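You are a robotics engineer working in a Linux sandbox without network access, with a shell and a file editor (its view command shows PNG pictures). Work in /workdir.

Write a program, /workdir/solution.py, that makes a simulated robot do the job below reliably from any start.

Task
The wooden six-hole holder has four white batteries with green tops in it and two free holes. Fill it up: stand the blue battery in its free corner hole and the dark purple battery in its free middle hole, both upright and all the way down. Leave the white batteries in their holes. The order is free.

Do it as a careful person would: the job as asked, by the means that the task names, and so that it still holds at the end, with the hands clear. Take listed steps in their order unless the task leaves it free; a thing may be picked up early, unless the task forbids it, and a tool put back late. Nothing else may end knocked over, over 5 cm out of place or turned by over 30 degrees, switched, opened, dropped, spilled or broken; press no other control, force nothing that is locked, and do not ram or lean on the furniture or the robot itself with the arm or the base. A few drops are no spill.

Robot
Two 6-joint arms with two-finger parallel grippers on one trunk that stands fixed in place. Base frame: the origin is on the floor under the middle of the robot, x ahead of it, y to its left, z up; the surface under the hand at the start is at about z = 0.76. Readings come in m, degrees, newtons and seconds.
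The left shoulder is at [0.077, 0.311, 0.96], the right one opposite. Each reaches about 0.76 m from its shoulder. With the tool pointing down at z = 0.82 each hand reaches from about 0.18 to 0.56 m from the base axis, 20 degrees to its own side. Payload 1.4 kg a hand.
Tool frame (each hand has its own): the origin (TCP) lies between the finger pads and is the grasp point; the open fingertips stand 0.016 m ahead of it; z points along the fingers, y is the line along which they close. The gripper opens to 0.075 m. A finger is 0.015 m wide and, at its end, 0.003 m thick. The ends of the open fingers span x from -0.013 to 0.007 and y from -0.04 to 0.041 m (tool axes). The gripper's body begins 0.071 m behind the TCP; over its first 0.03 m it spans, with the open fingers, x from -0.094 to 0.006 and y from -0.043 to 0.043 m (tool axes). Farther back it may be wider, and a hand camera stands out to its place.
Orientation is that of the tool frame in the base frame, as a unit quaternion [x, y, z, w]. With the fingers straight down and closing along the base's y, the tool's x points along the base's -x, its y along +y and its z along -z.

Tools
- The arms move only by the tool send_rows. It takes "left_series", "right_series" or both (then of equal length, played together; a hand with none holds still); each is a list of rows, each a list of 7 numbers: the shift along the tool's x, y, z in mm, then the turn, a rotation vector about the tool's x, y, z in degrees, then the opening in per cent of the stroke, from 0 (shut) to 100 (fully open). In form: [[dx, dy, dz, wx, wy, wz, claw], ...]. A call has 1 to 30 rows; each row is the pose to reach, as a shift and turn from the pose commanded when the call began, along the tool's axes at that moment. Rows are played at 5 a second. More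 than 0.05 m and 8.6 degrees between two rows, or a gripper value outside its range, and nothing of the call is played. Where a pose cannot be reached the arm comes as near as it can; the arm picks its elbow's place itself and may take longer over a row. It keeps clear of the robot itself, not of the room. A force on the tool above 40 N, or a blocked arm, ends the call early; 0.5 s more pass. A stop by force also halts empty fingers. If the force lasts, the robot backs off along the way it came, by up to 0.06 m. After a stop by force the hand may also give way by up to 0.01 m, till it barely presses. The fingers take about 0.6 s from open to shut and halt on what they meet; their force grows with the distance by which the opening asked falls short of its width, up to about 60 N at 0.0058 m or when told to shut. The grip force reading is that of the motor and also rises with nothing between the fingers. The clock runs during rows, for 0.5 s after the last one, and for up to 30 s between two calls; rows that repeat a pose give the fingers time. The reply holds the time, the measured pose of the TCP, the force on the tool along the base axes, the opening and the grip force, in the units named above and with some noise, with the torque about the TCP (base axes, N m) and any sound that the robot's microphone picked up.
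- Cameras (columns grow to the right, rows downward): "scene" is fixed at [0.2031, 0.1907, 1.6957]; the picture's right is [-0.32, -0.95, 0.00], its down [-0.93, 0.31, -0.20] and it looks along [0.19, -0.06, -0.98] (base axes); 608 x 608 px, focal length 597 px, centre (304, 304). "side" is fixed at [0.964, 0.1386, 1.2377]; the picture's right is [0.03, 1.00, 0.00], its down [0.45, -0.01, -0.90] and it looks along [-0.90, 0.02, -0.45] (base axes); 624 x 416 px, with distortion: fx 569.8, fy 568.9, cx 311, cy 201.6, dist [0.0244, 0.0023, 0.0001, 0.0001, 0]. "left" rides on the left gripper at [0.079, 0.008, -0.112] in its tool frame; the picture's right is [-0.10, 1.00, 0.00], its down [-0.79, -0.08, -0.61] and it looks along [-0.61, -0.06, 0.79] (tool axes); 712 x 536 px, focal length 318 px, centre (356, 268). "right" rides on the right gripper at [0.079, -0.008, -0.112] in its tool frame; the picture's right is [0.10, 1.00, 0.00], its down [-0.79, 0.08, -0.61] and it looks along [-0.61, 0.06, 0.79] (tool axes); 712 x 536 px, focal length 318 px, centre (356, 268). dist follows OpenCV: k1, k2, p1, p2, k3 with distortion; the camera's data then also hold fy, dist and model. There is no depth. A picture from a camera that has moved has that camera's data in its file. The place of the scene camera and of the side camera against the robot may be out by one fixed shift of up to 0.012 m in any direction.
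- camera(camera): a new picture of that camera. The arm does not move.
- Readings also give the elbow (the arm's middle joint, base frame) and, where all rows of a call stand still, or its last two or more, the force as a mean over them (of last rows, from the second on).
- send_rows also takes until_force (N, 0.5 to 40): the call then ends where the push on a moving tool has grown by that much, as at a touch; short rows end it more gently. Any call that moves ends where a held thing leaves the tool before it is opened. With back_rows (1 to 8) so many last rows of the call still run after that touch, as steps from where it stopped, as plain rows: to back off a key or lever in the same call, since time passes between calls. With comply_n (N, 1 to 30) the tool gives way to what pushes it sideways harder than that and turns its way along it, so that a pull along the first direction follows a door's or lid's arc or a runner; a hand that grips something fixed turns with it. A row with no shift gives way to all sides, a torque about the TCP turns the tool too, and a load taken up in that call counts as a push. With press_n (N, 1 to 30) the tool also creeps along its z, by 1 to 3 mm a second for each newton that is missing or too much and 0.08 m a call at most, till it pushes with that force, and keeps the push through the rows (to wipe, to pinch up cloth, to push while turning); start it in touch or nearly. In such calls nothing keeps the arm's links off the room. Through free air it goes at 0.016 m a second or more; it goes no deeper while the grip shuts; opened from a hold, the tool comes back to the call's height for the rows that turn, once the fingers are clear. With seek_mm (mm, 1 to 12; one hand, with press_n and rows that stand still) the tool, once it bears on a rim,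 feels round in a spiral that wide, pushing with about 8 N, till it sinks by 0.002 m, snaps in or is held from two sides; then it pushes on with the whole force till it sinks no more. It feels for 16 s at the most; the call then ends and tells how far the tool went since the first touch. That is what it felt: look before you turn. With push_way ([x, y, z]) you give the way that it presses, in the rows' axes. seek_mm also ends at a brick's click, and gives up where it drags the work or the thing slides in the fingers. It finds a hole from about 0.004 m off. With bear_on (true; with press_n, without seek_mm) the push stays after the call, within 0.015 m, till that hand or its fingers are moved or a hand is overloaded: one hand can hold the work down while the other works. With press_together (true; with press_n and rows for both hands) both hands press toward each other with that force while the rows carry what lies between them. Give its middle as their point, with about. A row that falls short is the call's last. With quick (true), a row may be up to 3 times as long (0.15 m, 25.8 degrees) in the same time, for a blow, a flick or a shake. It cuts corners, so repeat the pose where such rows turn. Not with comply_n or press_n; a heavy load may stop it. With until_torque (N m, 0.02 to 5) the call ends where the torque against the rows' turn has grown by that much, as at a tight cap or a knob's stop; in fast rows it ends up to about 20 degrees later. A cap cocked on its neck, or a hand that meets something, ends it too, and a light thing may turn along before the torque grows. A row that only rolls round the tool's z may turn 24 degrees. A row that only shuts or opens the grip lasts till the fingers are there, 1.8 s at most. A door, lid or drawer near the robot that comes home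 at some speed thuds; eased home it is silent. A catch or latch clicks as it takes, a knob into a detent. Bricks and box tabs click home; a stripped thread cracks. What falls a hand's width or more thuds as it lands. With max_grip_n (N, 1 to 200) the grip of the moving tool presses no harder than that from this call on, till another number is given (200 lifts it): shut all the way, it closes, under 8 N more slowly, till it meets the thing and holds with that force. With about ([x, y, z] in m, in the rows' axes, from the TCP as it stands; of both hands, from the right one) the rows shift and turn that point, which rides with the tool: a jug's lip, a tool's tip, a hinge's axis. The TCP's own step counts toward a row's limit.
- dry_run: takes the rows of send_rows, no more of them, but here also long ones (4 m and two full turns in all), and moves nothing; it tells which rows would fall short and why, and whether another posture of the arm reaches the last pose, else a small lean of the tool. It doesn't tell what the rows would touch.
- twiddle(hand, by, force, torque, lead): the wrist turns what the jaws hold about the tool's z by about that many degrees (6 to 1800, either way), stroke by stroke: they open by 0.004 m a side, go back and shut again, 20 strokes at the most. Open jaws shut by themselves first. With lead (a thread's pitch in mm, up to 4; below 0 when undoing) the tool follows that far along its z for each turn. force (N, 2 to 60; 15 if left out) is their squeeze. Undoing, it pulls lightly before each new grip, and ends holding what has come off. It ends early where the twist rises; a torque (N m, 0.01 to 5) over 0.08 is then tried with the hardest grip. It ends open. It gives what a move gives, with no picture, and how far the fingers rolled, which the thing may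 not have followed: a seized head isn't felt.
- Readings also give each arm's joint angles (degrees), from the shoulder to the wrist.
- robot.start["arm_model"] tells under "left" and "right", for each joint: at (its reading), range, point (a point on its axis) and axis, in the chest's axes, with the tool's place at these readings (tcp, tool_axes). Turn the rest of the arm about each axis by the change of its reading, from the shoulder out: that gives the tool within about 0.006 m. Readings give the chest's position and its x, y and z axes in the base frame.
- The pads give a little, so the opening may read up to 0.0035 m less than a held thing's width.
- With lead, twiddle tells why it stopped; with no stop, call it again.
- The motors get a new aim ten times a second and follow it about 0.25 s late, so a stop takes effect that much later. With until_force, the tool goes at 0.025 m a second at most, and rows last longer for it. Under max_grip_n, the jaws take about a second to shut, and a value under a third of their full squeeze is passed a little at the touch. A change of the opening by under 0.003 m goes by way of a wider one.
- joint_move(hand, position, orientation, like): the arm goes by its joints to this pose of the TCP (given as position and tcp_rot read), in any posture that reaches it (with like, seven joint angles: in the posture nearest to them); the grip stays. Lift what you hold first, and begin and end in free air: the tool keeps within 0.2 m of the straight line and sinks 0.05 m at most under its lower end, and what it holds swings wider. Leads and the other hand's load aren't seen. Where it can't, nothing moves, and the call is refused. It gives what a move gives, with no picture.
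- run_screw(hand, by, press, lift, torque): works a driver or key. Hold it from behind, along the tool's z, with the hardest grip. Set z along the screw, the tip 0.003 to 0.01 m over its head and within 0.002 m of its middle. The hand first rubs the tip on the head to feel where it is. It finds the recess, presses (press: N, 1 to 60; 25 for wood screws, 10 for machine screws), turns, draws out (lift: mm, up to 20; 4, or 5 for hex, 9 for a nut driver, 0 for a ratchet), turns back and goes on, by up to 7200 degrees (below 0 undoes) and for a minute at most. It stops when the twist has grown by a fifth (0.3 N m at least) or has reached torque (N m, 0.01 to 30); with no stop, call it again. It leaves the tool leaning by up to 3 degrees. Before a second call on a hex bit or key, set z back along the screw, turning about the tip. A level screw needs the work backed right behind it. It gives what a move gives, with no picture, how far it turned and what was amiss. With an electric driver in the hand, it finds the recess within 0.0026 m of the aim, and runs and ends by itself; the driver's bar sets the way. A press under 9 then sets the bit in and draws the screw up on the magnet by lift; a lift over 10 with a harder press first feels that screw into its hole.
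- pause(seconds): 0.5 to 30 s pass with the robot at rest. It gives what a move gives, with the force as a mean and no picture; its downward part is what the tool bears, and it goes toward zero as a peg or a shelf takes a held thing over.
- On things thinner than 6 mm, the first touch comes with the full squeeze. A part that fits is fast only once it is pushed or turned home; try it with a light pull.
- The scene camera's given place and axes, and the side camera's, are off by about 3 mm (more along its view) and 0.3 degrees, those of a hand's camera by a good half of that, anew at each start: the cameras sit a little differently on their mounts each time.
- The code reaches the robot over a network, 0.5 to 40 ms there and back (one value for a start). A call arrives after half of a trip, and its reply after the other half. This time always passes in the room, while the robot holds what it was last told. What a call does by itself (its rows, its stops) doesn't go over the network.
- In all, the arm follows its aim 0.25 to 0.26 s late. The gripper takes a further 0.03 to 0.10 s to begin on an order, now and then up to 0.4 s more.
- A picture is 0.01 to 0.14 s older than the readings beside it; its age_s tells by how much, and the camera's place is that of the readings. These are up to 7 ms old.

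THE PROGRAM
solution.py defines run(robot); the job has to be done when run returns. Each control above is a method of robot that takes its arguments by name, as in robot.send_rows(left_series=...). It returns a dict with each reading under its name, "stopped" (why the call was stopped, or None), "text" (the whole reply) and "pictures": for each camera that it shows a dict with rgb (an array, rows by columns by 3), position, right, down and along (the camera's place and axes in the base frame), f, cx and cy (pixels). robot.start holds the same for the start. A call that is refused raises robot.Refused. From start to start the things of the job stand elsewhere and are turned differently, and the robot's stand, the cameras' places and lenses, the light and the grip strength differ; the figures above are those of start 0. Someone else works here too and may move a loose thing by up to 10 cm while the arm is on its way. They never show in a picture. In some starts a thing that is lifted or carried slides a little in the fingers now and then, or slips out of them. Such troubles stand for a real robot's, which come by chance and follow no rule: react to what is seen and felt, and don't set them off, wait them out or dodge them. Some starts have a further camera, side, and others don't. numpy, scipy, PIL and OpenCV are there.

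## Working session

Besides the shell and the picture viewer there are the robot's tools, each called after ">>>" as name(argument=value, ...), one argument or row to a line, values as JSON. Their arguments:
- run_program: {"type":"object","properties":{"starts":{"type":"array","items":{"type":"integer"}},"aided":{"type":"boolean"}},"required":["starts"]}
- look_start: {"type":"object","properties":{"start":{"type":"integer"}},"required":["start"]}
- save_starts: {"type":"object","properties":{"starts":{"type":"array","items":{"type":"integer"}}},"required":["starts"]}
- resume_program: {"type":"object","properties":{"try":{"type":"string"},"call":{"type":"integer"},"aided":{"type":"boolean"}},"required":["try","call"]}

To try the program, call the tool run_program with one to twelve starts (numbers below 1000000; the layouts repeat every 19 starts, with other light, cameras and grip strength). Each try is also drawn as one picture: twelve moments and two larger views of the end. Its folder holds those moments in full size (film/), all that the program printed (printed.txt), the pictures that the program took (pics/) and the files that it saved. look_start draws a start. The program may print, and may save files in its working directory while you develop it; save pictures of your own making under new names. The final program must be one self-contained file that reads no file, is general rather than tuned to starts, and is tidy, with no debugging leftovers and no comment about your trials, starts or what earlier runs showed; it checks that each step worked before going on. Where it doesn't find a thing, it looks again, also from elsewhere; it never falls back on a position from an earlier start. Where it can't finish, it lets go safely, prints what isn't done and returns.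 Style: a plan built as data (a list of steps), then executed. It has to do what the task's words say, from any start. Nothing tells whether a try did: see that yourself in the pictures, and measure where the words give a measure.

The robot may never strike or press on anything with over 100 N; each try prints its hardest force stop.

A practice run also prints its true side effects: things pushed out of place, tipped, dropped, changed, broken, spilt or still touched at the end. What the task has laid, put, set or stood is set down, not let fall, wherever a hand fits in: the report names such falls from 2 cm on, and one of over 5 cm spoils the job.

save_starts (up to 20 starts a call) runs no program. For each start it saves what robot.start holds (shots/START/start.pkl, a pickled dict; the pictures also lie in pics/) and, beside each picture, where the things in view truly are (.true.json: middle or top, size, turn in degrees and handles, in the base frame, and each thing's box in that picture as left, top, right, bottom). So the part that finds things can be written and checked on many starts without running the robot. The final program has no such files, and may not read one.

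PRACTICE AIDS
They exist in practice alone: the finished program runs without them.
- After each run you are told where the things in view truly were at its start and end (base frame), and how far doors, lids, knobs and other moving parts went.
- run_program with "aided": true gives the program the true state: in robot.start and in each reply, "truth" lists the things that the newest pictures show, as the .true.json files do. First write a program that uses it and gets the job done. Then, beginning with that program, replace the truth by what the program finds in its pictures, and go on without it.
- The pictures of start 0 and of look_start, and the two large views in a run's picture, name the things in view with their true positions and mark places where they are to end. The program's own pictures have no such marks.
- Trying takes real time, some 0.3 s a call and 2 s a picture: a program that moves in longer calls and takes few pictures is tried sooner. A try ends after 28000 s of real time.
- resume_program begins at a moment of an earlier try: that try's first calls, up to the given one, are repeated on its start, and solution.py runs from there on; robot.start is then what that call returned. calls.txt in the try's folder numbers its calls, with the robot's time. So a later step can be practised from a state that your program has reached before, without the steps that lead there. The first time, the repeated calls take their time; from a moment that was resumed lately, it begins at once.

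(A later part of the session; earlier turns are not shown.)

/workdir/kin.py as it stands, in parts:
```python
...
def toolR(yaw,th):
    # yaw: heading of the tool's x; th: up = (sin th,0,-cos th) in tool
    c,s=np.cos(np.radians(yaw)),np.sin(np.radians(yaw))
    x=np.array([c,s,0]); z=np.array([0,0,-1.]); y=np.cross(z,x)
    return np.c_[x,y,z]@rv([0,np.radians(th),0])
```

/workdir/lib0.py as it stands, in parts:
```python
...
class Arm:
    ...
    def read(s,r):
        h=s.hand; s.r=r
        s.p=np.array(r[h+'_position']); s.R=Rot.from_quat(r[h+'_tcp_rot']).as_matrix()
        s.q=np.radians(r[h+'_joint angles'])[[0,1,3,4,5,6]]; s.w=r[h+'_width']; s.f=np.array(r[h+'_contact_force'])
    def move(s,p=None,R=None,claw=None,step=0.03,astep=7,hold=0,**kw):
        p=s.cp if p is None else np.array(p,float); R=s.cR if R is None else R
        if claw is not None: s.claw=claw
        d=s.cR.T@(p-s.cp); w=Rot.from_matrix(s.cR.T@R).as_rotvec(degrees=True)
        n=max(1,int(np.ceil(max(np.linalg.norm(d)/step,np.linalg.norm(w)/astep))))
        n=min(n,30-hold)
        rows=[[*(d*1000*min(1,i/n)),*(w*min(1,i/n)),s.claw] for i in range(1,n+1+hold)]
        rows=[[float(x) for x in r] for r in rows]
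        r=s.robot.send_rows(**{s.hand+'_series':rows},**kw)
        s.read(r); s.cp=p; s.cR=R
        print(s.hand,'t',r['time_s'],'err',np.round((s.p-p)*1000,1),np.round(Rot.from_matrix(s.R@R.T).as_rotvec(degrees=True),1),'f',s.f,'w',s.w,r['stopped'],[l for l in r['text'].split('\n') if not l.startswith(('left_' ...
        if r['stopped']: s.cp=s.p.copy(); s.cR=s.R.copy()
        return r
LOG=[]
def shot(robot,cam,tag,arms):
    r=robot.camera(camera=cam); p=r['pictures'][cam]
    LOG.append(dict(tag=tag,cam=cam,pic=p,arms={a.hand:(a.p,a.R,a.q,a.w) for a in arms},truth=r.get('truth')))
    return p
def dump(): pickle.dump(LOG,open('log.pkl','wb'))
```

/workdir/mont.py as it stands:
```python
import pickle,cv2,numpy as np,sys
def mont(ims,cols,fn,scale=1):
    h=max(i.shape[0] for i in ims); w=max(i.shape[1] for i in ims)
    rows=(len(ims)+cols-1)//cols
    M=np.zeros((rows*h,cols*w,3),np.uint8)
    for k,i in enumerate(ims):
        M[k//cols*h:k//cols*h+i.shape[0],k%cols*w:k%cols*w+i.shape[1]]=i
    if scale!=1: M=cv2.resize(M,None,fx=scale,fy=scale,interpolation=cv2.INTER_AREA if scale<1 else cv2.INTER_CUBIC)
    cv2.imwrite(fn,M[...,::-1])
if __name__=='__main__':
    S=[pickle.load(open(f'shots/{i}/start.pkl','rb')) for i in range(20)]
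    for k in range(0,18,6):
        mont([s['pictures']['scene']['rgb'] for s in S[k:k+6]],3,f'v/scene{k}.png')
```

>>> run_program(
  starts=[0],
  aided=true,
)

```text
start 0: the program ran to its end; ended at 37 s after 33 calls; force stops 0; side effects: none; picture: runs/003_start0/film.png
truly, at the start (base frame, m): zinc carbon battery middle [0.41, 0.125, 0.767], turned -180.0 degrees; wooden battery holder front left hole top [0.338, -0.035, 0.763], turned 90.0 degrees; alkaline battery middle [0.429, -0.056, 0.785], turned -150.0 degrees; wooden battery holder front middle hole top [0.338, -0.005, 0.763], turned 90.0 degrees; propeller middle [0.342, 0.49, 0.826], turned to -0.0 degrees (shut 0.0, open 360.0); rechargeable battery middle [0.308, -0.035, 0.788], turned 90.0 degrees; rechargeable battery middle [0.308, -0.005, 0.788], turned 90.0 degrees; wooden battery holder middle [0.323, -0.005, 0.775], turned 90.0 degrees; rechargeable battery middle [0.308, 0.025, 0.788], turned 90.0 degrees; rechargeable battery middle [0.338, 0.025, 0.788], turned 90.0 degrees; motor rig second spring contact middle [0.344, 0.422, 0.775], slid to -0.0 (shut 0.0, open 0.004); motor switch middle [0.395, 0.483, 0.795], turned to -0.0 degrees (shut 0.0, open 34.0); motor test rig middle [0.36, 0.45, 0.801], turned 90.0 degrees; motor rig first spring contact middle [0.396, 0.392, 0.775], slid to -0.0 (shut 0.0, open 0.004); first label right end middle [0.483, -0.154, 0.76], turned to -0.0 degrees (shut -150.0, open 150.0); paper label middle [0.483, -0.176, 0.76], turned 90.0 degrees
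truly, at the end (base frame, m): zinc carbon battery middle [0.41, 0.125, 0.767], turned -180.0 degrees; wooden battery holder front left hole top [0.338, -0.035, 0.763], turned 90.0 degrees; alkaline battery middle [0.429, -0.056, 0.785], turned -150.0 degrees; wooden battery holder front middle hole top [0.338, -0.005, 0.763], turned 90.0 degrees; square wooden frame middle [0.326, 0.173, 0.761], turned 90.0 degrees; fourth label left end middle [0.523, 0.156, 0.76], turned to -0.0 degrees (shut -150.0, open 150.0); rechargeable battery middle [0.338, 0.025, 0.788], turned 90.0 degrees; paper label middle [0.523, 0.178, 0.76], turned 90.0 degrees; fourth label right end middle [0.523, 0.201, 0.76], turned to -0.0 degrees (shut -150.0, open 150.0); third label right end middle [0.526, 0.083, 0.76], turned to -0.0 degrees (shut -150.0, open 150.0); rechargeable battery middle [0.308, 0.025, 0.788], turned 90.0 degrees; paper label middle [0.526, 0.06, 0.76], turned 90.0 degrees; third label left end middle [0.526, 0.038, 0.76], turned to -0.0 degrees (shut -150.0, open 150.0); wooden battery holder middle [0.323, -0.005, 0.775], turned 90.0 degrees; rechargeable battery middle [0.308, -0.005, 0.788], turned 90.0 degrees; long wooden template middle [0.504, 0.0, 0.761], turned 90.0 degrees
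truly, parts that move: propeller turns from 0 (shut) to 360 (open) degrees: -0 at the start, -0 to -0 on the way, -0 at the end; motor rig second spring contact slides from 0 (shut) to 4 (open) mm: -0 at the start, -0 to -0 on the way, -0 at the end; motor switch turns from 0 (shut) to 34 (open) degrees: -0 at the start, -0 to -0 on the way, -0 at the end; motor rig first spring contact slides from 0 (shut) to 4 (open) mm: -0 at the start, -0 to -0 on the way, -0 at the end; first label right end turns from -150 (shut) to 150 (open) degrees: -0 at the start, -0 to -0 on the way, -0 at the end; second label right end turns from -150 (shut) to 150 (open) degrees: -0 at the start, -0 to -0 on the way, -0 at the end; third label left end turns from -150 (shut) to 150 (open) degrees: -0 at the start, -0 to -0 on the way, -0 at the end; first label left end turns from -150 (shut) to 150 (open) degrees: -0 at the start, -0 to -0 on the way, -0 at the end
right t 2.0 err [-2.  -1.8  2.5] [0.5 0.3 0.2] f [-7.4 -5.6 -0.2] w 0.075 None []
right t 3.3 err [1.5 2.1 4.7] [ 0.5 -0.3 -0.3] f [-0.7 -0.2  1.3] w 0.075 None []
right t 5.6 err [ 0.3 -0.8  1.8] [ 0.4 -0.1 -0.6] f [-3.1 -2.2 -0.2] w 0.075 None []
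right t 8.0 err [-0.5 -0.8 -4.6] [-0.2  0.4 -0.4] f [2.8 2.8 0. ] w 0.075 None []
right t 12.9 err [-1.5  1.  -2.9] [-0.4  0.5  0.4] f [ 4.   3.7 -0.4] w 0.075 None []
right t 14.8 err [-0.2 -0.3  3.1] [-0.2 -0.6  0.1] f [-3.3 -0.9  0.2] w 0.075 None []
right t 19.0 err [0.3 0.4 0.2] [-0.   0.7 -0.4] f [1.8 2.3 0.1] w 0.075 None []
right t 21.3 err [ 0.8 -1.4  0.8] [-0.1 -0.2 -0.3] f [-3.6 -0.2  0.4] w 0.075 None []
right t 23.6 err [ 2.6  1.  -0.3] [ 0.2 -0.1 -0. ] f [ 2.8  1.3 -0.8] w 0.075 None []
left t 28.0 err [-2.4  5.8 -0.7] [0.1 0.5 0.1] f [-3.3  3.6 -0.5] w 0.0 None []
left t 30.4 err [-0.4 -0.6 -2.2] [ 0.3  0.6 -0.1] f [ 2.8 -2.9 -0.2] w 0.0141 None []
right t 32.4 err [-0.7 -1.  -3. ] [-0.1  0.1 -0.4] f [ 0.3  2.  -1.1] w 0.075 None []
left t 35.3 err [-2.6 -0.6  2.9] [-0.6  0.   0.2] f [-5.2  2.5 -1. ] w 0.0141 None []
left t 37.2 err [-1.7  1.  -2.9] [ 0.7  0.4 -0. ] f [ 4.1 -2.  -0.1] w 0.045 None []
```

```bash
cd /workdir; ls runs/003_start0; python3 -c "
import pickle
from mont import *
L=pickle.load(open('runs/003_start0/log.pkl','rb'))
print([(i,l['tag'],l['cam']) for i,l in enumerate(L)])
mont([L[i]['pic']['rgb'] for i in (1,2,5,7)],2,'v/a.png')
mont([L[i]['pic']['rgb'] for i in (8,9,12,13,15,18)],2,'v/b.png')
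"
```

```text
calls.txt
film
film.png
log.pkl
pics
printed.txt
solution.py
[(0, 'r0', 'right'), (1, 'r1', 'right'), (2, 'r2', 'right'), (3, 'r3', 'right'), (4, 'r4', 'right'), (5, 'r5', 'right'), (6, 'r6', 'right'), (7, 'r7', 'right'), (8, 'seeL', 'right'), (9, 'closed', 'left'), (10, 'both', 'side'), (11, 'both', 'scene'), (12, 'seeL', 'right'), (13, 'w14', 'left'), (14, 'seeLfar', 'right'), (15, 'L', 'side'), (16, 'seeLfar', 'right'), (17, 'L', 'side'), (18, 'blue', 'left')]
```

View /workdir/v/a.png

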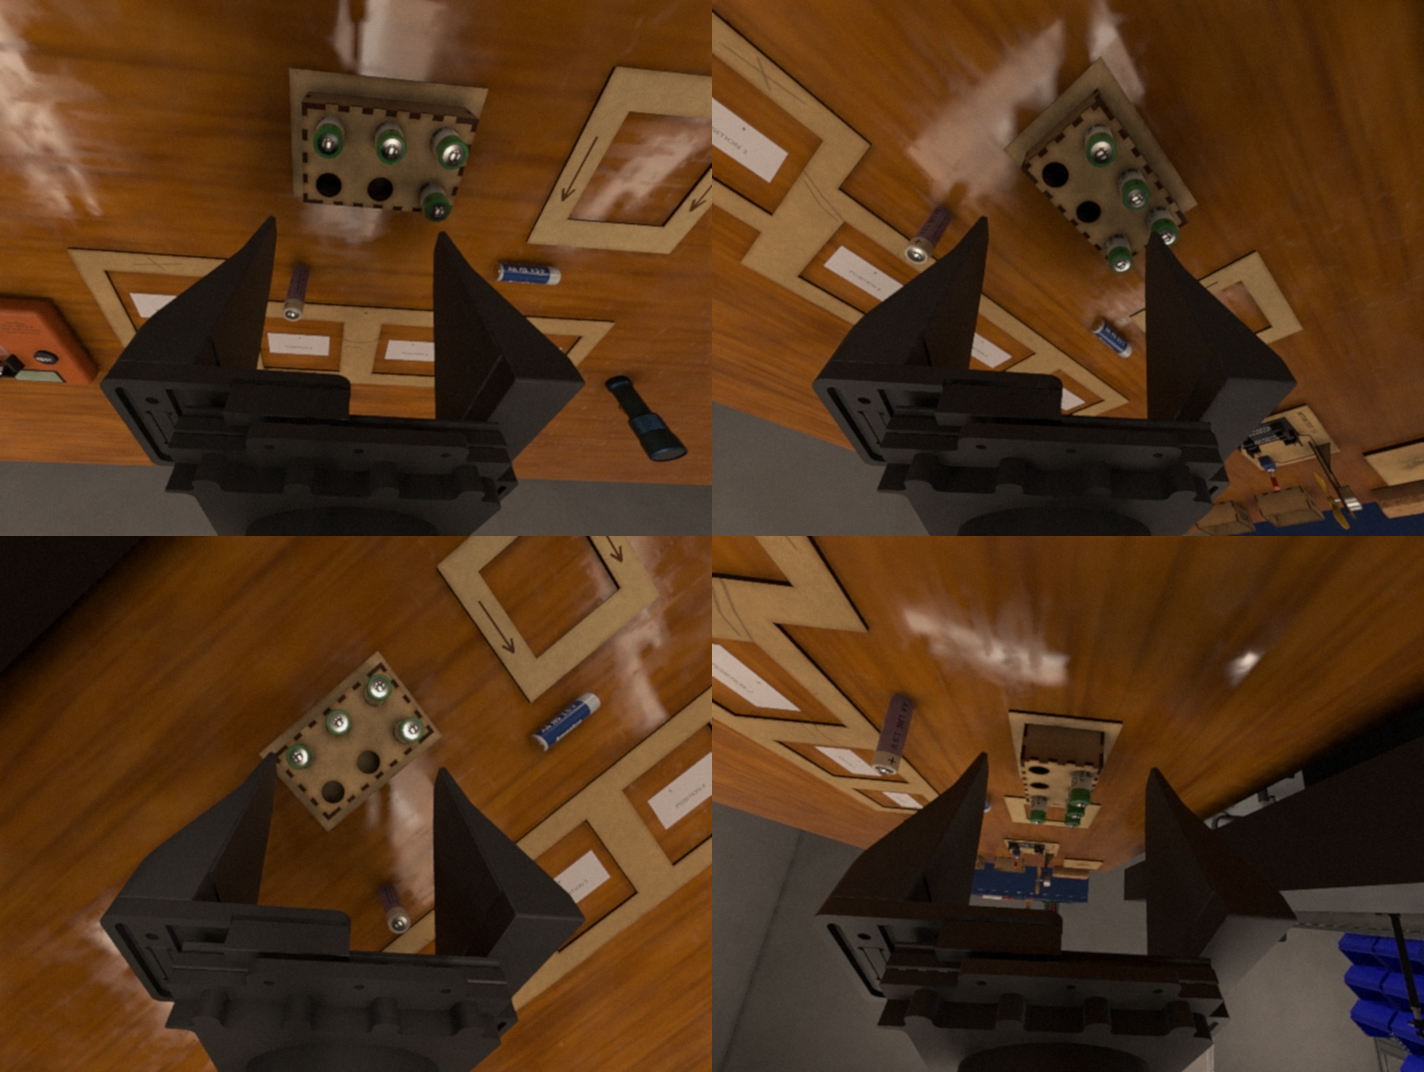

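View /workdir/v/b.png

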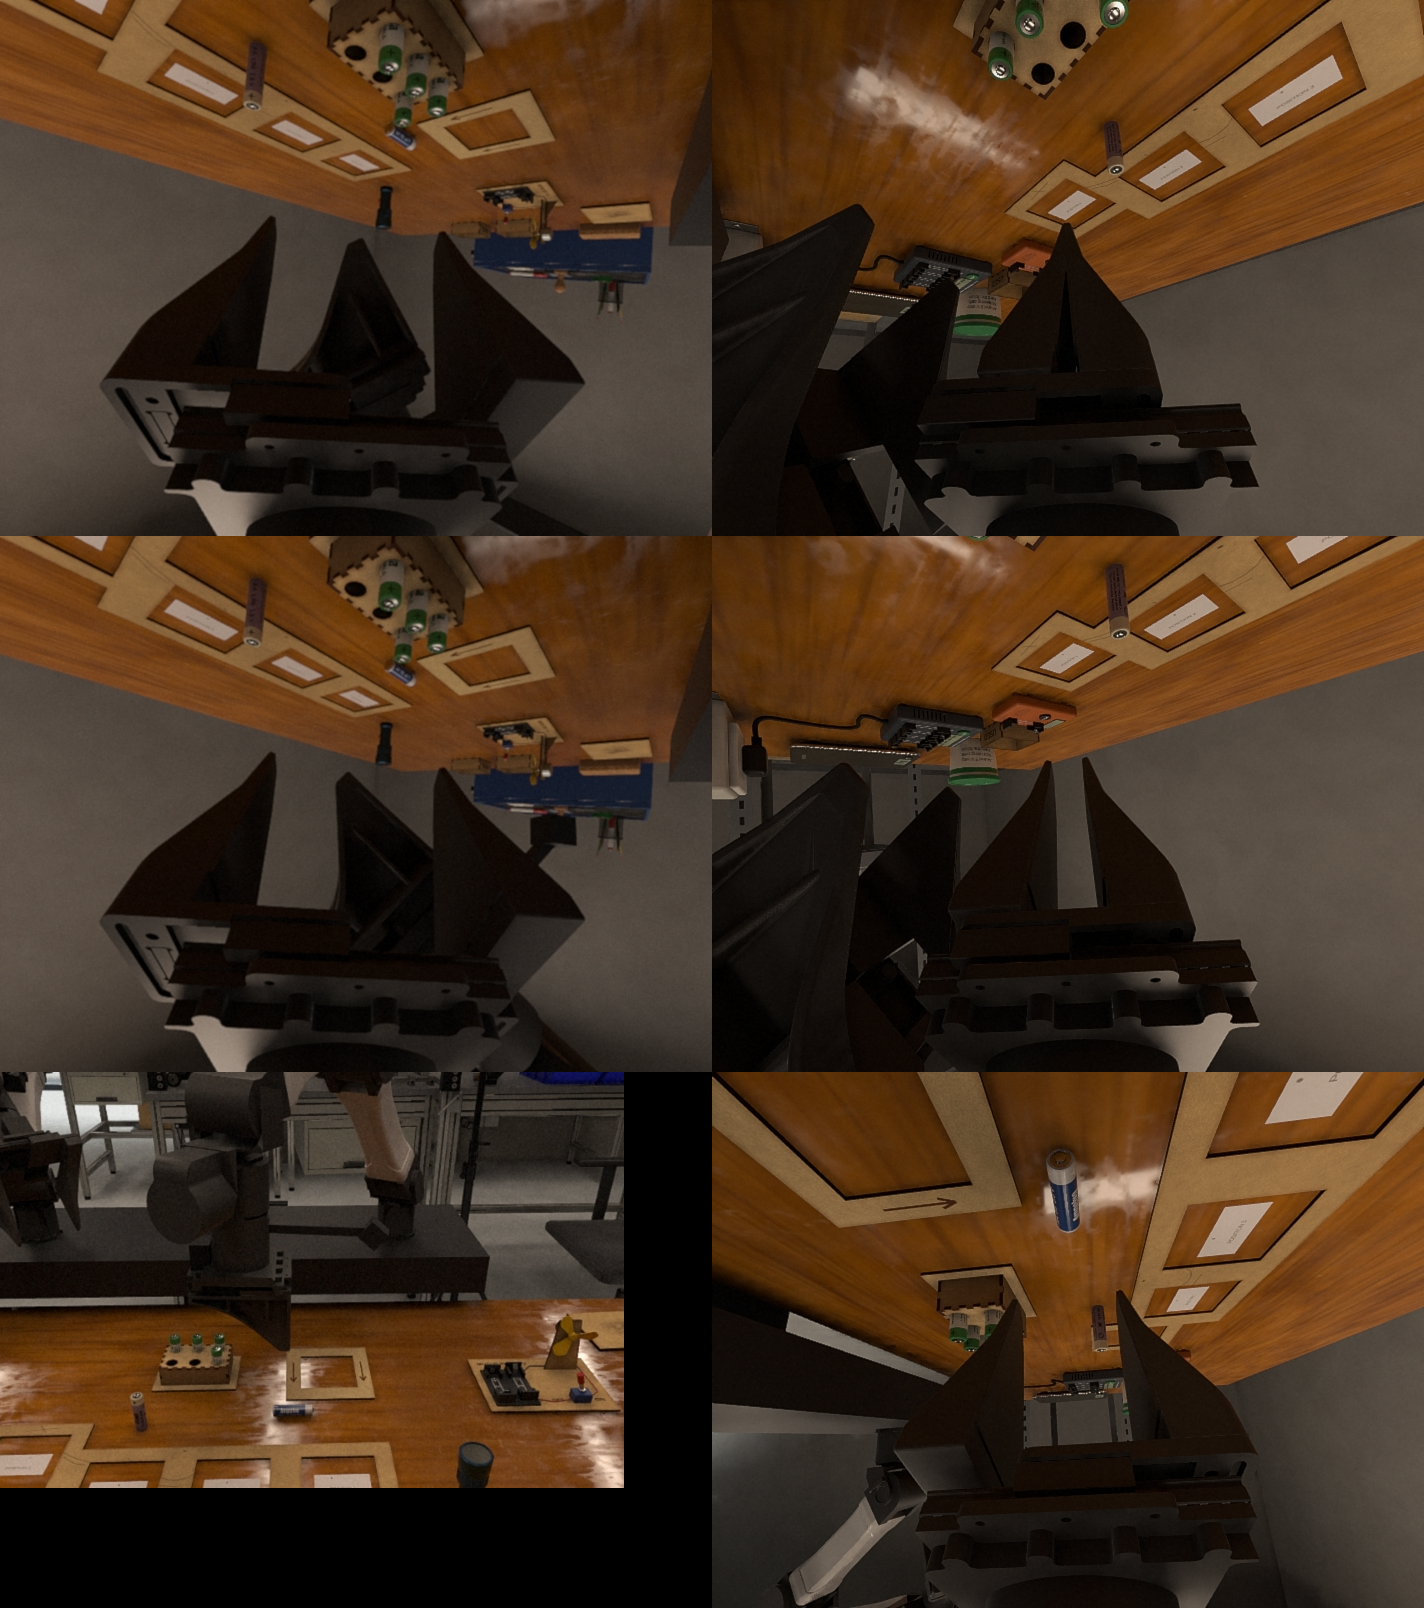

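```bash
cd /workdir; python3 -c "
import pickle
from mont import *
L=pickle.load(open('runs/003_start0/log.pkl','rb'))
def z(i,x,y,w,h,k): 
    im=L[i]['pic']['rgb'][y:y+h,x:x+w]; im=(255*(im/255.)**0.7).astype(np.uint8)
    return cv2.resize(im,None,fx=k,fy=k,interpolation=cv2.INTER_CUBIC)
mont([z(1,280,60,220,170,5)],1,'v/a.png')
mont([z(18,310,65,80,110,4),z(7,140,145,80,110,4),z(5,525,135,80,110,4),z(2,180,180,80,110,4)],4,'v/b.png')
"
```

```text
(no output)
```

View /workdir/v/a.png

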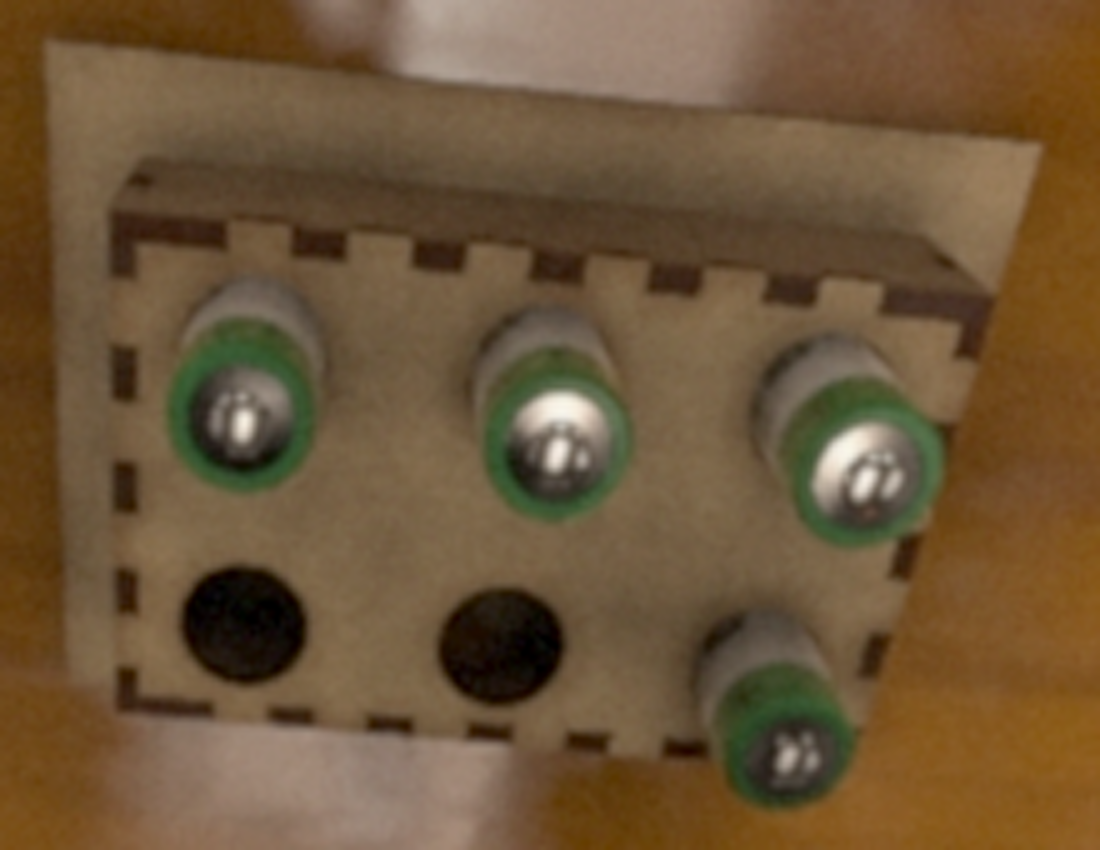

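View /workdir/v/b.png

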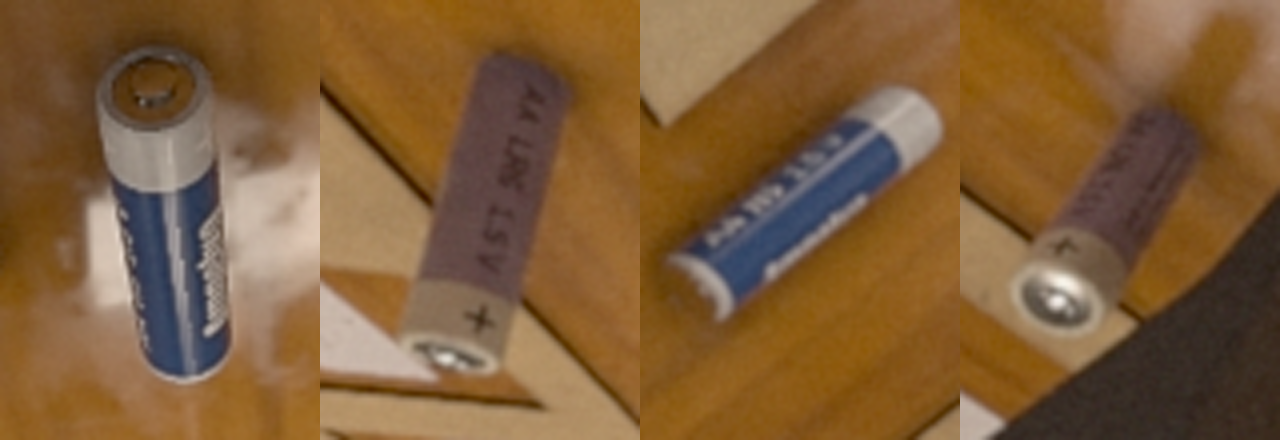

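```bash
cd /workdir; cat > t2.py <<'E'
import pickle
from mont import *
from scipy.optimize import least_squares
from scipy.spatial.transform import Rotation as Rot
L=pickle.load(open('runs/003_start0/log.pkl','rb'))
p=L[1]['pic']; R0=np.c_[p['right'],p['down'],p['along']]; c0=p['position']-[0.323,-0.005,0.79]
uv=np.array([(110,208),(994,297),(117,712),(244,625),(502,646),(241,417),(557,446),(868,472),(789,748),(45,40),(1043,144)])
uv=(uv+.5)/5-.5+[280,60]
def P(a,b): return np.array([(-a,-b,0),(-a,b,0),(a,-b,0),(.015,-.03,0),(.015,0,0),(-.015,-.03,.022),(-.015,0,.022),(-.015,.03,.022),(.015,.03,.022),(-.0375,-.055,-.027),(-.0375,.055,-.027)])
def pr(x,X):
    Y=(X-c0-x[:3])@(Rot.from_rotvec(x[3:6]).as_matrix()@R0); return Y[...,:2]/Y[...,2:]*p['f']+[p['cx']-.5,p['cy']-.5]
s=least_squares(lambda x:(pr(x,P(x[6],x[7]))-uv).ravel(),[0]*6+[.03,.045])
print(s.x[:3]*1000,np.degrees(s.x[3:6]),s.x[6:],s.fun.round(2))
g=np.mgrid[-35:35:.1,-50:50:.1]; X=np.stack([g[0],g[1],0*g[0]],-1)/1000
m=pr(s.x,X).astype(np.float32); im=cv2.remap(p['rgb'],m[...,0],m[...,1],cv2.INTER_CUBIC)
im=(255*(im/255.)**0.7).astype(np.uint8)
G=im[...,1].astype(float)
def edges(v,o):
    from scipy.ndimage import gaussian_filter1d as gf
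    from scipy.signal import find_peaks
    d=gf(v,3,order=1); k,_=find_peaks(abs(d),height=abs(d).max()*.35); print(np.round(k*.1+o,1))
edges(G[60:72].mean(0),-50); edges(G[628:640].mean(0),-50); edges(G[:,58:70].mean(1),-35); edges(G[:,930:942].mean(1),-35)
edges(G[495:505].mean(0),-50); edges(G[:,495:505].mean(1),-35)
mont([im],1,'v/a.png')
E
python3 t2.py
```

```text
[ 1.32568523  0.66852302 -1.44334039] [-0.55943542 -0.04168327 -0.28422546] [0.02716577 0.04483147] [-0.14  0.07 -0.13 -0.6   0.01 -0.68  0.05 -0.36 -0.13 -0.26 -0.35 -0.08
  0.13 -0.12  0.3   0.32  0.56  1.39  0.4   0.36 -0.7  -0.17]
[-49.5 -44.3  -7.6  42.5  44.9]
[35.8 37.7 40.5]
[-27.1 -20.9 -14.3  -8.8  -2.4   3.2   9.7  14.9  21.8  27.5]
[-27.2 -20.9 -14.3 -12.9  -2.    3.    9.8  15.3]
[-44.8 -42.1 -37.1 -22.9  -7.3   7.2  42.3]
[-24.4 -12.9  -9.2  -6.2  -3.1   8.1  22.7  25.4  27.4]
```

View /workdir/v/a.png

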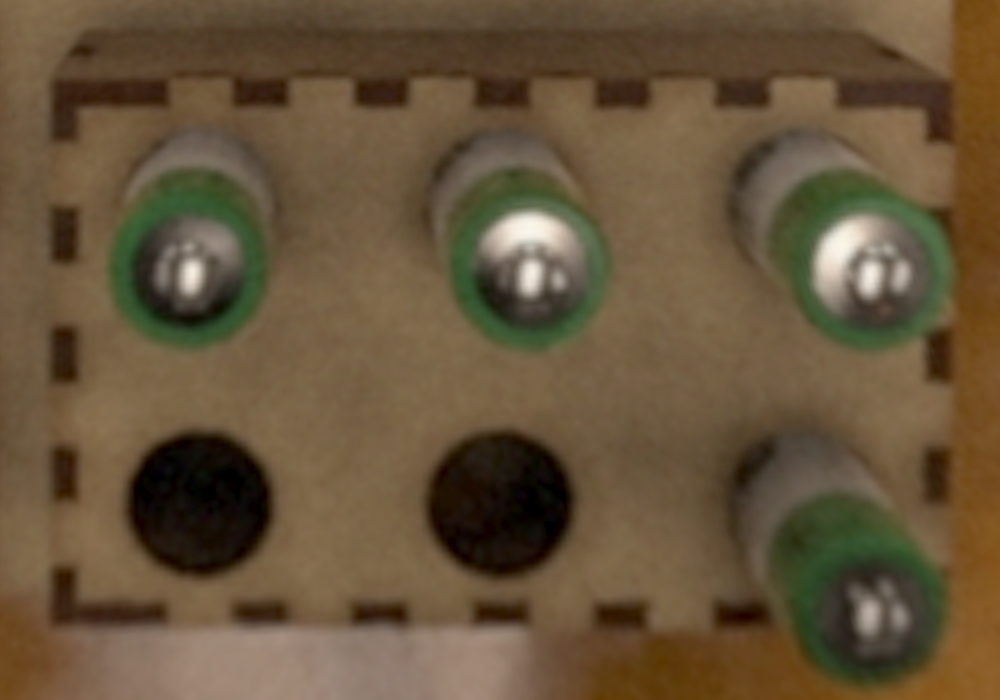

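```bash
cd /workdir; cat > e2.py <<'E'
def run(robot):
    L=Arm(robot,'left'); Rr=Arm(robot,'right'); A=[L,Rr]
    H=np.array([t['top'] for t in robot.start['truth'] if 'middle hole' in t['name']][0])+[-0.015,0,0.027]
    B=np.array([t['centre'] for t in robot.start['truth'] if 'zinc' in t['name']][0])
    P=np.array([t['centre'] for t in robot.start['truth'] if 'alka' in t['name']][0])
    try:
        L.move((0.28,0.33,0.98),toolR(180,0)); Rr.move((0.28,-0.33,0.98),toolR(180,0))
        shot(robot,'scene','s',A)
        for a,sg in ((Rr,1),(L,-1)):
            for k,(d,yaw,th) in enumerate([((-0.06,-0.08,0.12),45,-30),((0.015,0,0.10),45,0),((0.015,0,0.06),45,0),((0.08,0,0.07),45,0),((0.015,-0.08,0.07),45,0),((0.015,0,0.07),0,0),((0.015,0,0.07),90,0),((0.015,0,0.08),-40,25),((0.0,-0.03,0.08),70,-45)]):
                a.move(H+np.array(d)*[1,sg,1],toolR(180+sg*yaw,th),hold=1); shot(robot,a.hand,f'{k}',A)
            if a is L:
                a.move(B+[0,0,0.13],toolR(180,0))
                a.move(B+[0,0.015,0.08],toolR(268,28),hold=1); shot(robot,a.hand,'blue',A)
                a.move(B+[0,0,0.15],toolR(180,0))
            a.move((0.28,-sg*0.33,0.98),toolR(180,0))
    finally:
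        for l in LOG: l['H']=H; l['B']=B; l['P']=P
        dump()
E
cat kin.py lib0.py e2.py | sed 's/^        print(s.hand/        if r["stopped"]: print(s.hand/' > solution.py
python3 -c "
import pickle
from mont import *
S=[pickle.load(open(f'shots/{i}/start.pkl','rb')) for i in range(20)]
print({(c,tuple(p),p.get('model')) for s in S for c,p in s['pictures'].items()})
mont([cv2.resize(np.hstack([s['pictures']['right']['rgb'][200:260,250:290],s['pictures']['right']['rgb'][200:260,425:465]]),None,fx=2,fy=2) for s in S],7,'v/a.png')
"
```

```text
{('side', ('position', 'right', 'down', 'along', 'f', 'cx', 'cy', 'fy', 'dist', 'model', 'age_s', 'rgb'), 'radial'), ('scene', ('position', 'right', 'down', 'along', 'f', 'cx', 'cy', 'age_s', 'rgb'), None), ('right', ('position', 'right', 'down', 'along', 'f', 'cx', 'cy', 'age_s', 'rgb'), None), ('left', ('position', 'right', 'down', 'along', 'f', 'cx', 'cy', 'age_s', 'rgb'), None)}
```

>>> run_program(
  starts=[1,4,13],
  aided=true,
)

```text
start 1: the program ran to its end; ended at 65 s after 45 calls; force stops 0; side effects: none; picture: runs/004_start1/film.png
truly, at the start (base frame, m): zinc carbon battery middle [0.41, 0.075, 0.767], turned -180.0 degrees; wooden battery holder front left hole top [0.338, -0.085, 0.763], turned 90.0 degrees; alkaline battery middle [0.404, -0.121, 0.785], turned -148.0 degrees; wooden battery holder front middle hole top [0.338, -0.055, 0.763], turned 90.0 degrees; square wooden frame middle [0.326, 0.123, 0.761], turned 90.0 degrees; rechargeable battery middle [0.308, -0.085, 0.788], turned 90.0 degrees; rechargeable battery middle [0.308, -0.055, 0.788], turned 90.0 degrees; rechargeable battery middle [0.308, -0.025, 0.788], turned 90.0 degrees; rechargeable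 battery middle [0.338, -0.025, 0.788], turned 90.0 degrees; wooden battery holder middle [0.323, -0.055, 0.775], turned 90.0 degrees; paper label middle [0.523, 0.128, 0.76], turned 90.0 degrees; fourth label right end middle [0.523, 0.151, 0.76], turned to -0.0 degrees (shut -150.0, open 150.0); fourth label left end middle [0.523, 0.106, 0.76], turned to -0.0 degrees (shut -150.0, open 150.0); motor rig first spring contact middle [0.396, 0.342, 0.775], slid to -0.0 (shut 0.0, open 0.004); torch head middle [0.56, 0.25, 0.821], turned 90.0 degrees; first label right end middle [0.483, -0.204, 0.76], turned to -0.0 degrees (shut -150.0, open 150.0)
truly, at the end (base frame, m): zinc carbon battery middle [0.41, 0.075, 0.767], turned -180.0 degrees; wooden battery holder front left hole top [0.338, -0.085, 0.763], turned 90.0 degrees; alkaline battery middle [0.404, -0.121, 0.785], turned -148.0 degrees; wooden battery holder front middle hole top [0.338, -0.055, 0.763], turned 90.0 degrees; propeller middle [0.342, 0.44, 0.826], turned to -0.0 degrees (shut 0.0, open 360.0); motor rig second spring contact middle [0.344, 0.372, 0.775], slid to -0.0 (shut 0.0, open 0.004); motor test rig middle [0.36, 0.4, 0.801], turned 90.0 degrees; charger fourth spring contact middle [0.422, -0.455, 0.793], slid to -0.0 (shut 0.0, open 0.004); charger third spring contact middle [0.422, -0.485, 0.793], slid to -0.0 (shut 0.0, open 0.004); charger second spring contact middle [0.422, -0.515, 0.793], slid to -0.0 (shut 0.0, open 0.004); battery charger middle [0.42, -0.5, 0.78], turned 90.0 degrees; square wooden frame middle [0.326, 0.123, 0.761], turned 90.0 degrees; first label left end middle [0.483, -0.248, 0.76], turned to -0.0 degrees (shut -150.0, open 150.0); battery charger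 cord middle [0.284, -0.559, 0.767]; rechargeable battery middle [0.308, -0.085, 0.788], turned 90.0 degrees; charger first spring contact middle [0.422, -0.545, 0.793], slid to -0.0 (shut 0.0, open 0.004)
truly, parts that move: fourth label right end turns from -150 (shut) to 150 (open) degrees: -0 at the start, -0 to -0 on the way, -0 at the end; fourth label left end turns from -150 (shut) to 150 (open) degrees: -0 at the start, -0 to -0 on the way, -0 at the end; motor rig first spring contact slides from 0 (shut) to 4 (open) mm: -0 at the start, -0 to -0 on the way, -0 at the end; first label right end turns from -150 (shut) to 150 (open) degrees: -0 at the start, -0 to -0 on the way, -0 at the end; propeller turns from 0 (shut) to 360 (open) degrees: -0 at the start, -0 to -0 on the way, -0 at the end; motor rig second spring contact slides from 0 (shut) to 4 (open) mm: -0 at the start, -0 to -0 on the way, -0 at the end; motor switch turns from 0 (shut) to 34 (open) degrees: -0 at the start, -0 to -0 on the way, -0 at the end; charger fourth spring contact slides from 0 (shut) to 4 (open) mm: -0 at the start, -0 to -0 on the way, -0 at the end

start 4: the program ran to its end; ended at 64 s after 45 calls; force stops 0; side effects: none; picture: runs/004_start4/film.png
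truly, at the start (base frame, m): zinc carbon battery middle [0.41, 0.075, 0.767], turned -180.0 degrees; wooden battery holder front left hole top [0.338, -0.085, 0.763], turned 90.0 degrees; alkaline battery middle [0.439, -0.009, 0.785], turned 77.0 degrees; wooden battery holder front middle hole top [0.338, -0.055, 0.763], turned 90.0 degrees; propeller middle [0.342, 0.44, 0.826], turned to -0.0 degrees (shut 0.0, open 360.0); rechargeable battery middle [0.308, -0.085, 0.788], turned 90.0 degrees; rechargeable battery middle [0.308, -0.055, 0.788], turned 90.0 degrees; rechargeable battery middle [0.308, -0.025, 0.788], turned 90.0 degrees; wooden battery holder middle [0.323, -0.055, 0.775], turned 90.0 degrees; rechargeable battery middle [0.338, -0.025, 0.788], turned 90.0 degrees; motor switch middle [0.395, 0.434, 0.795], turned to -0.0 degrees (shut 0.0, open 34.0); motor test rig middle [0.36, 0.4, 0.801], turned 90.0 degrees; motor rig second spring contact middle [0.344, 0.372, 0.775], slid to -0.0 (shut 0.0, open 0.004); motor rig first spring contact middle [0.396, 0.342, 0.775], slid to -0.0 (shut 0.0, open 0.004); wooden panel middle [0.23, 0.59, 0.763], turned 93.0 degrees; first label right end middle [0.483, -0.203, 0.76], turned to -0.0 degrees (shut -150.0, open 150.0)
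truly, at the end (base frame, m): zinc carbon battery middle [0.41, 0.075, 0.767], turned -180.0 degrees; wooden battery holder front left hole top [0.338, -0.085, 0.763], turned 90.0 degrees; alkaline battery middle [0.439, -0.009, 0.785], turned 77.0 degrees; wooden battery holder front middle hole top [0.338, -0.055, 0.763], turned 90.0 degrees; propeller middle [0.342, 0.44, 0.826], turned to -0.0 degrees (shut 0.0, open 360.0); motor rig second spring contact middle [0.344, 0.372, 0.775], slid to -0.0 (shut 0.0, open 0.004); motor test rig middle [0.36, 0.4, 0.801], turned 90.0 degrees; motor switch middle [0.395, 0.434, 0.795], turned to -0.0 degrees (shut 0.0, open 34.0); charger third spring contact middle [0.422, -0.485, 0.793], slid to -0.0 (shut 0.0, open 0.004); charger start button middle [0.456, -0.455, 0.787], slid to -0.0 (shut 0.0, open 0.002); battery charger plug middle [0.196, -0.57, 0.828], turned 90.0 degrees; charger second spring contact middle [0.422, -0.515, 0.793], slid to -0.0 (shut 0.0, open 0.004); battery charger middle [0.42, -0.5, 0.78], turned 90.0 degrees; square wooden frame middle [0.326, 0.123, 0.761], turned 90.0 degrees; rechargeable battery middle [0.308, -0.085, 0.788], turned 90.0 degrees; first label left end middle [0.483, -0.248, 0.76], turned to -0.0 degrees (shut -150.0, open 150.0)
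truly, parts that move: propeller turns from 0 (shut) to 360 (open) degrees: -0 at the start, -0 to -0 on the way, -0 at the end; motor switch turns from 0 (shut) to 34 (open) degrees: -0 at the start, -0 to -0 on the way, -0 at the end; motor rig second spring contact slides from 0 (shut) to 4 (open) mm: -0 at the start, -0 to -0 on the way, -0 at the end; motor rig first spring contact slides from 0 (shut) to 4 (open) mm: -0 at the start, -0 to -0 on the way, -0 at the end; first label right end turns from -150 (shut) to 150 (open) degrees: -0 at the start, -0 to -0 on the way, -0 at the end; charger fourth spring contact slides from 0 (shut) to 4 (open) mm: -0 at the start, -0 to -0 on the way, -0 at the end; charger third spring contact slides from 0 (shut) to 4 (open) mm: -0 at the start, -0 to -0 on the way, -0 at the end; charger start button slides from 0 (shut) to 2 (open) mm: -0 at the start, -0 to -0 on the way, -0 at the end

start 13: the program ran to its end; ended at 64 s after 45 calls; force stops 0; side effects: none; picture: runs/004_start13/film.png
truly, at the start (base frame, m): zinc carbon battery middle [0.46, 0.025, 0.767], turned -180.0 degrees; wooden battery holder front left hole top [0.388, -0.135, 0.763], turned 90.0 degrees; alkaline battery middle [0.407, -0.219, 0.785], turned 149.0 degrees; wooden battery holder front middle hole top [0.388, -0.105, 0.763], turned 90.0 degrees; propeller middle [0.392, 0.39, 0.826], turned to -0.0 degrees (shut 0.0, open 360.0); rechargeable battery middle [0.358, -0.135, 0.788], turned 90.0 degrees; rechargeable battery middle [0.358, -0.105, 0.788], turned 90.0 degrees; motor switch middle [0.445, 0.383, 0.795], turned to -0.0 degrees (shut 0.0, open 34.0); motor test rig middle [0.41, 0.35,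 0.801], turned 90.0 degrees; wooden battery holder middle [0.373, -0.105, 0.775], turned 90.0 degrees; motor rig second spring contact middle [0.394, 0.322, 0.775], slid to -0.0 (shut 0.0, open 0.004); rechargeable battery middle [0.358, -0.075, 0.788], turned 90.0 degrees; rechargeable battery middle [0.388, -0.075, 0.788], turned 90.0 degrees; wooden panel middle [0.28, 0.54, 0.763], turned 93.0 degrees; first label right end middle [0.533, -0.254, 0.76], turned to -0.0 degrees (shut -150.0, open 150.0); paper label middle [0.533, -0.276, 0.76], turned 90.0 degrees
truly, at the end (base frame, m): zinc carbon battery middle [0.46, 0.025, 0.767], turned -180.0 degrees; wooden battery holder front left hole top [0.388, -0.135, 0.763], turned 90.0 degrees; alkaline battery middle [0.407, -0.219, 0.785], turned 149.0 degrees; wooden battery holder front middle hole top [0.388, -0.105, 0.763], turned 90.0 degrees; propeller middle [0.392, 0.39, 0.826], turned to -0.0 degrees (shut 0.0, open 360.0); motor rig second spring contact middle [0.394, 0.322, 0.775], slid to -0.0 (shut 0.0, open 0.004); wooden panel middle [0.28, 0.54, 0.763], turned 93.0 degrees; motor test rig middle [0.41, 0.35, 0.801], turned 90.0 degrees; motor switch middle [0.445, 0.383, 0.795], turned to -0.0 degrees (shut 0.0, open 34.0); rechargeable battery middle [0.358, -0.135, 0.788], turned 90.0 degrees; rechargeable battery middle [0.358, -0.105, 0.788], turned 90.0 degrees; wooden battery holder middle [0.373, -0.105, 0.775], turned 90.0 degrees; battery charger plug middle [0.246, -0.62, 0.828], turned 90.0 degrees; rechargeable battery middle [0.358, -0.075, 0.788], turned 90.0 degrees; charger third spring contact middle [0.472, -0.535, 0.793], slid to -0.0 (shut 0.0, open 0.004); first label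 left end middle [0.533, -0.298, 0.76], turned to -0.0 degrees (shut -150.0, open 150.0)
truly, parts that move: propeller turns from 0 (shut) to 360 (open) degrees: -0 at the start, -0 to -0 on the way, -0 at the end; motor switch turns from 0 (shut) to 34 (open) degrees: -0 at the start, -0 to -0 on the way, -0 at the end; motor rig second spring contact slides from 0 (shut) to 4 (open) mm: -0 at the start, -0 to -0 on the way, -0 at the end; first label right end turns from -150 (shut) to 150 (open) degrees: -0 at the start, -0 to -0 on the way, -0 at the end; first label left end turns from -150 (shut) to 150 (open) degrees: -0 at the start, -0 to -0 on the way, -0 at the end; charger fourth spring contact slides from 0 (shut) to 4 (open) mm: -0 at the start, -0 to -0 on the way, -0 at the end; second label right end turns from -150 (shut) to 150 (open) degrees: -0 at the start, -0 to -0 on the way, -0 at the end; third label left end turns from -150 (shut) to 150 (open) degrees: -0 at the start, -0 to -0 on the way, -0 at the end
```

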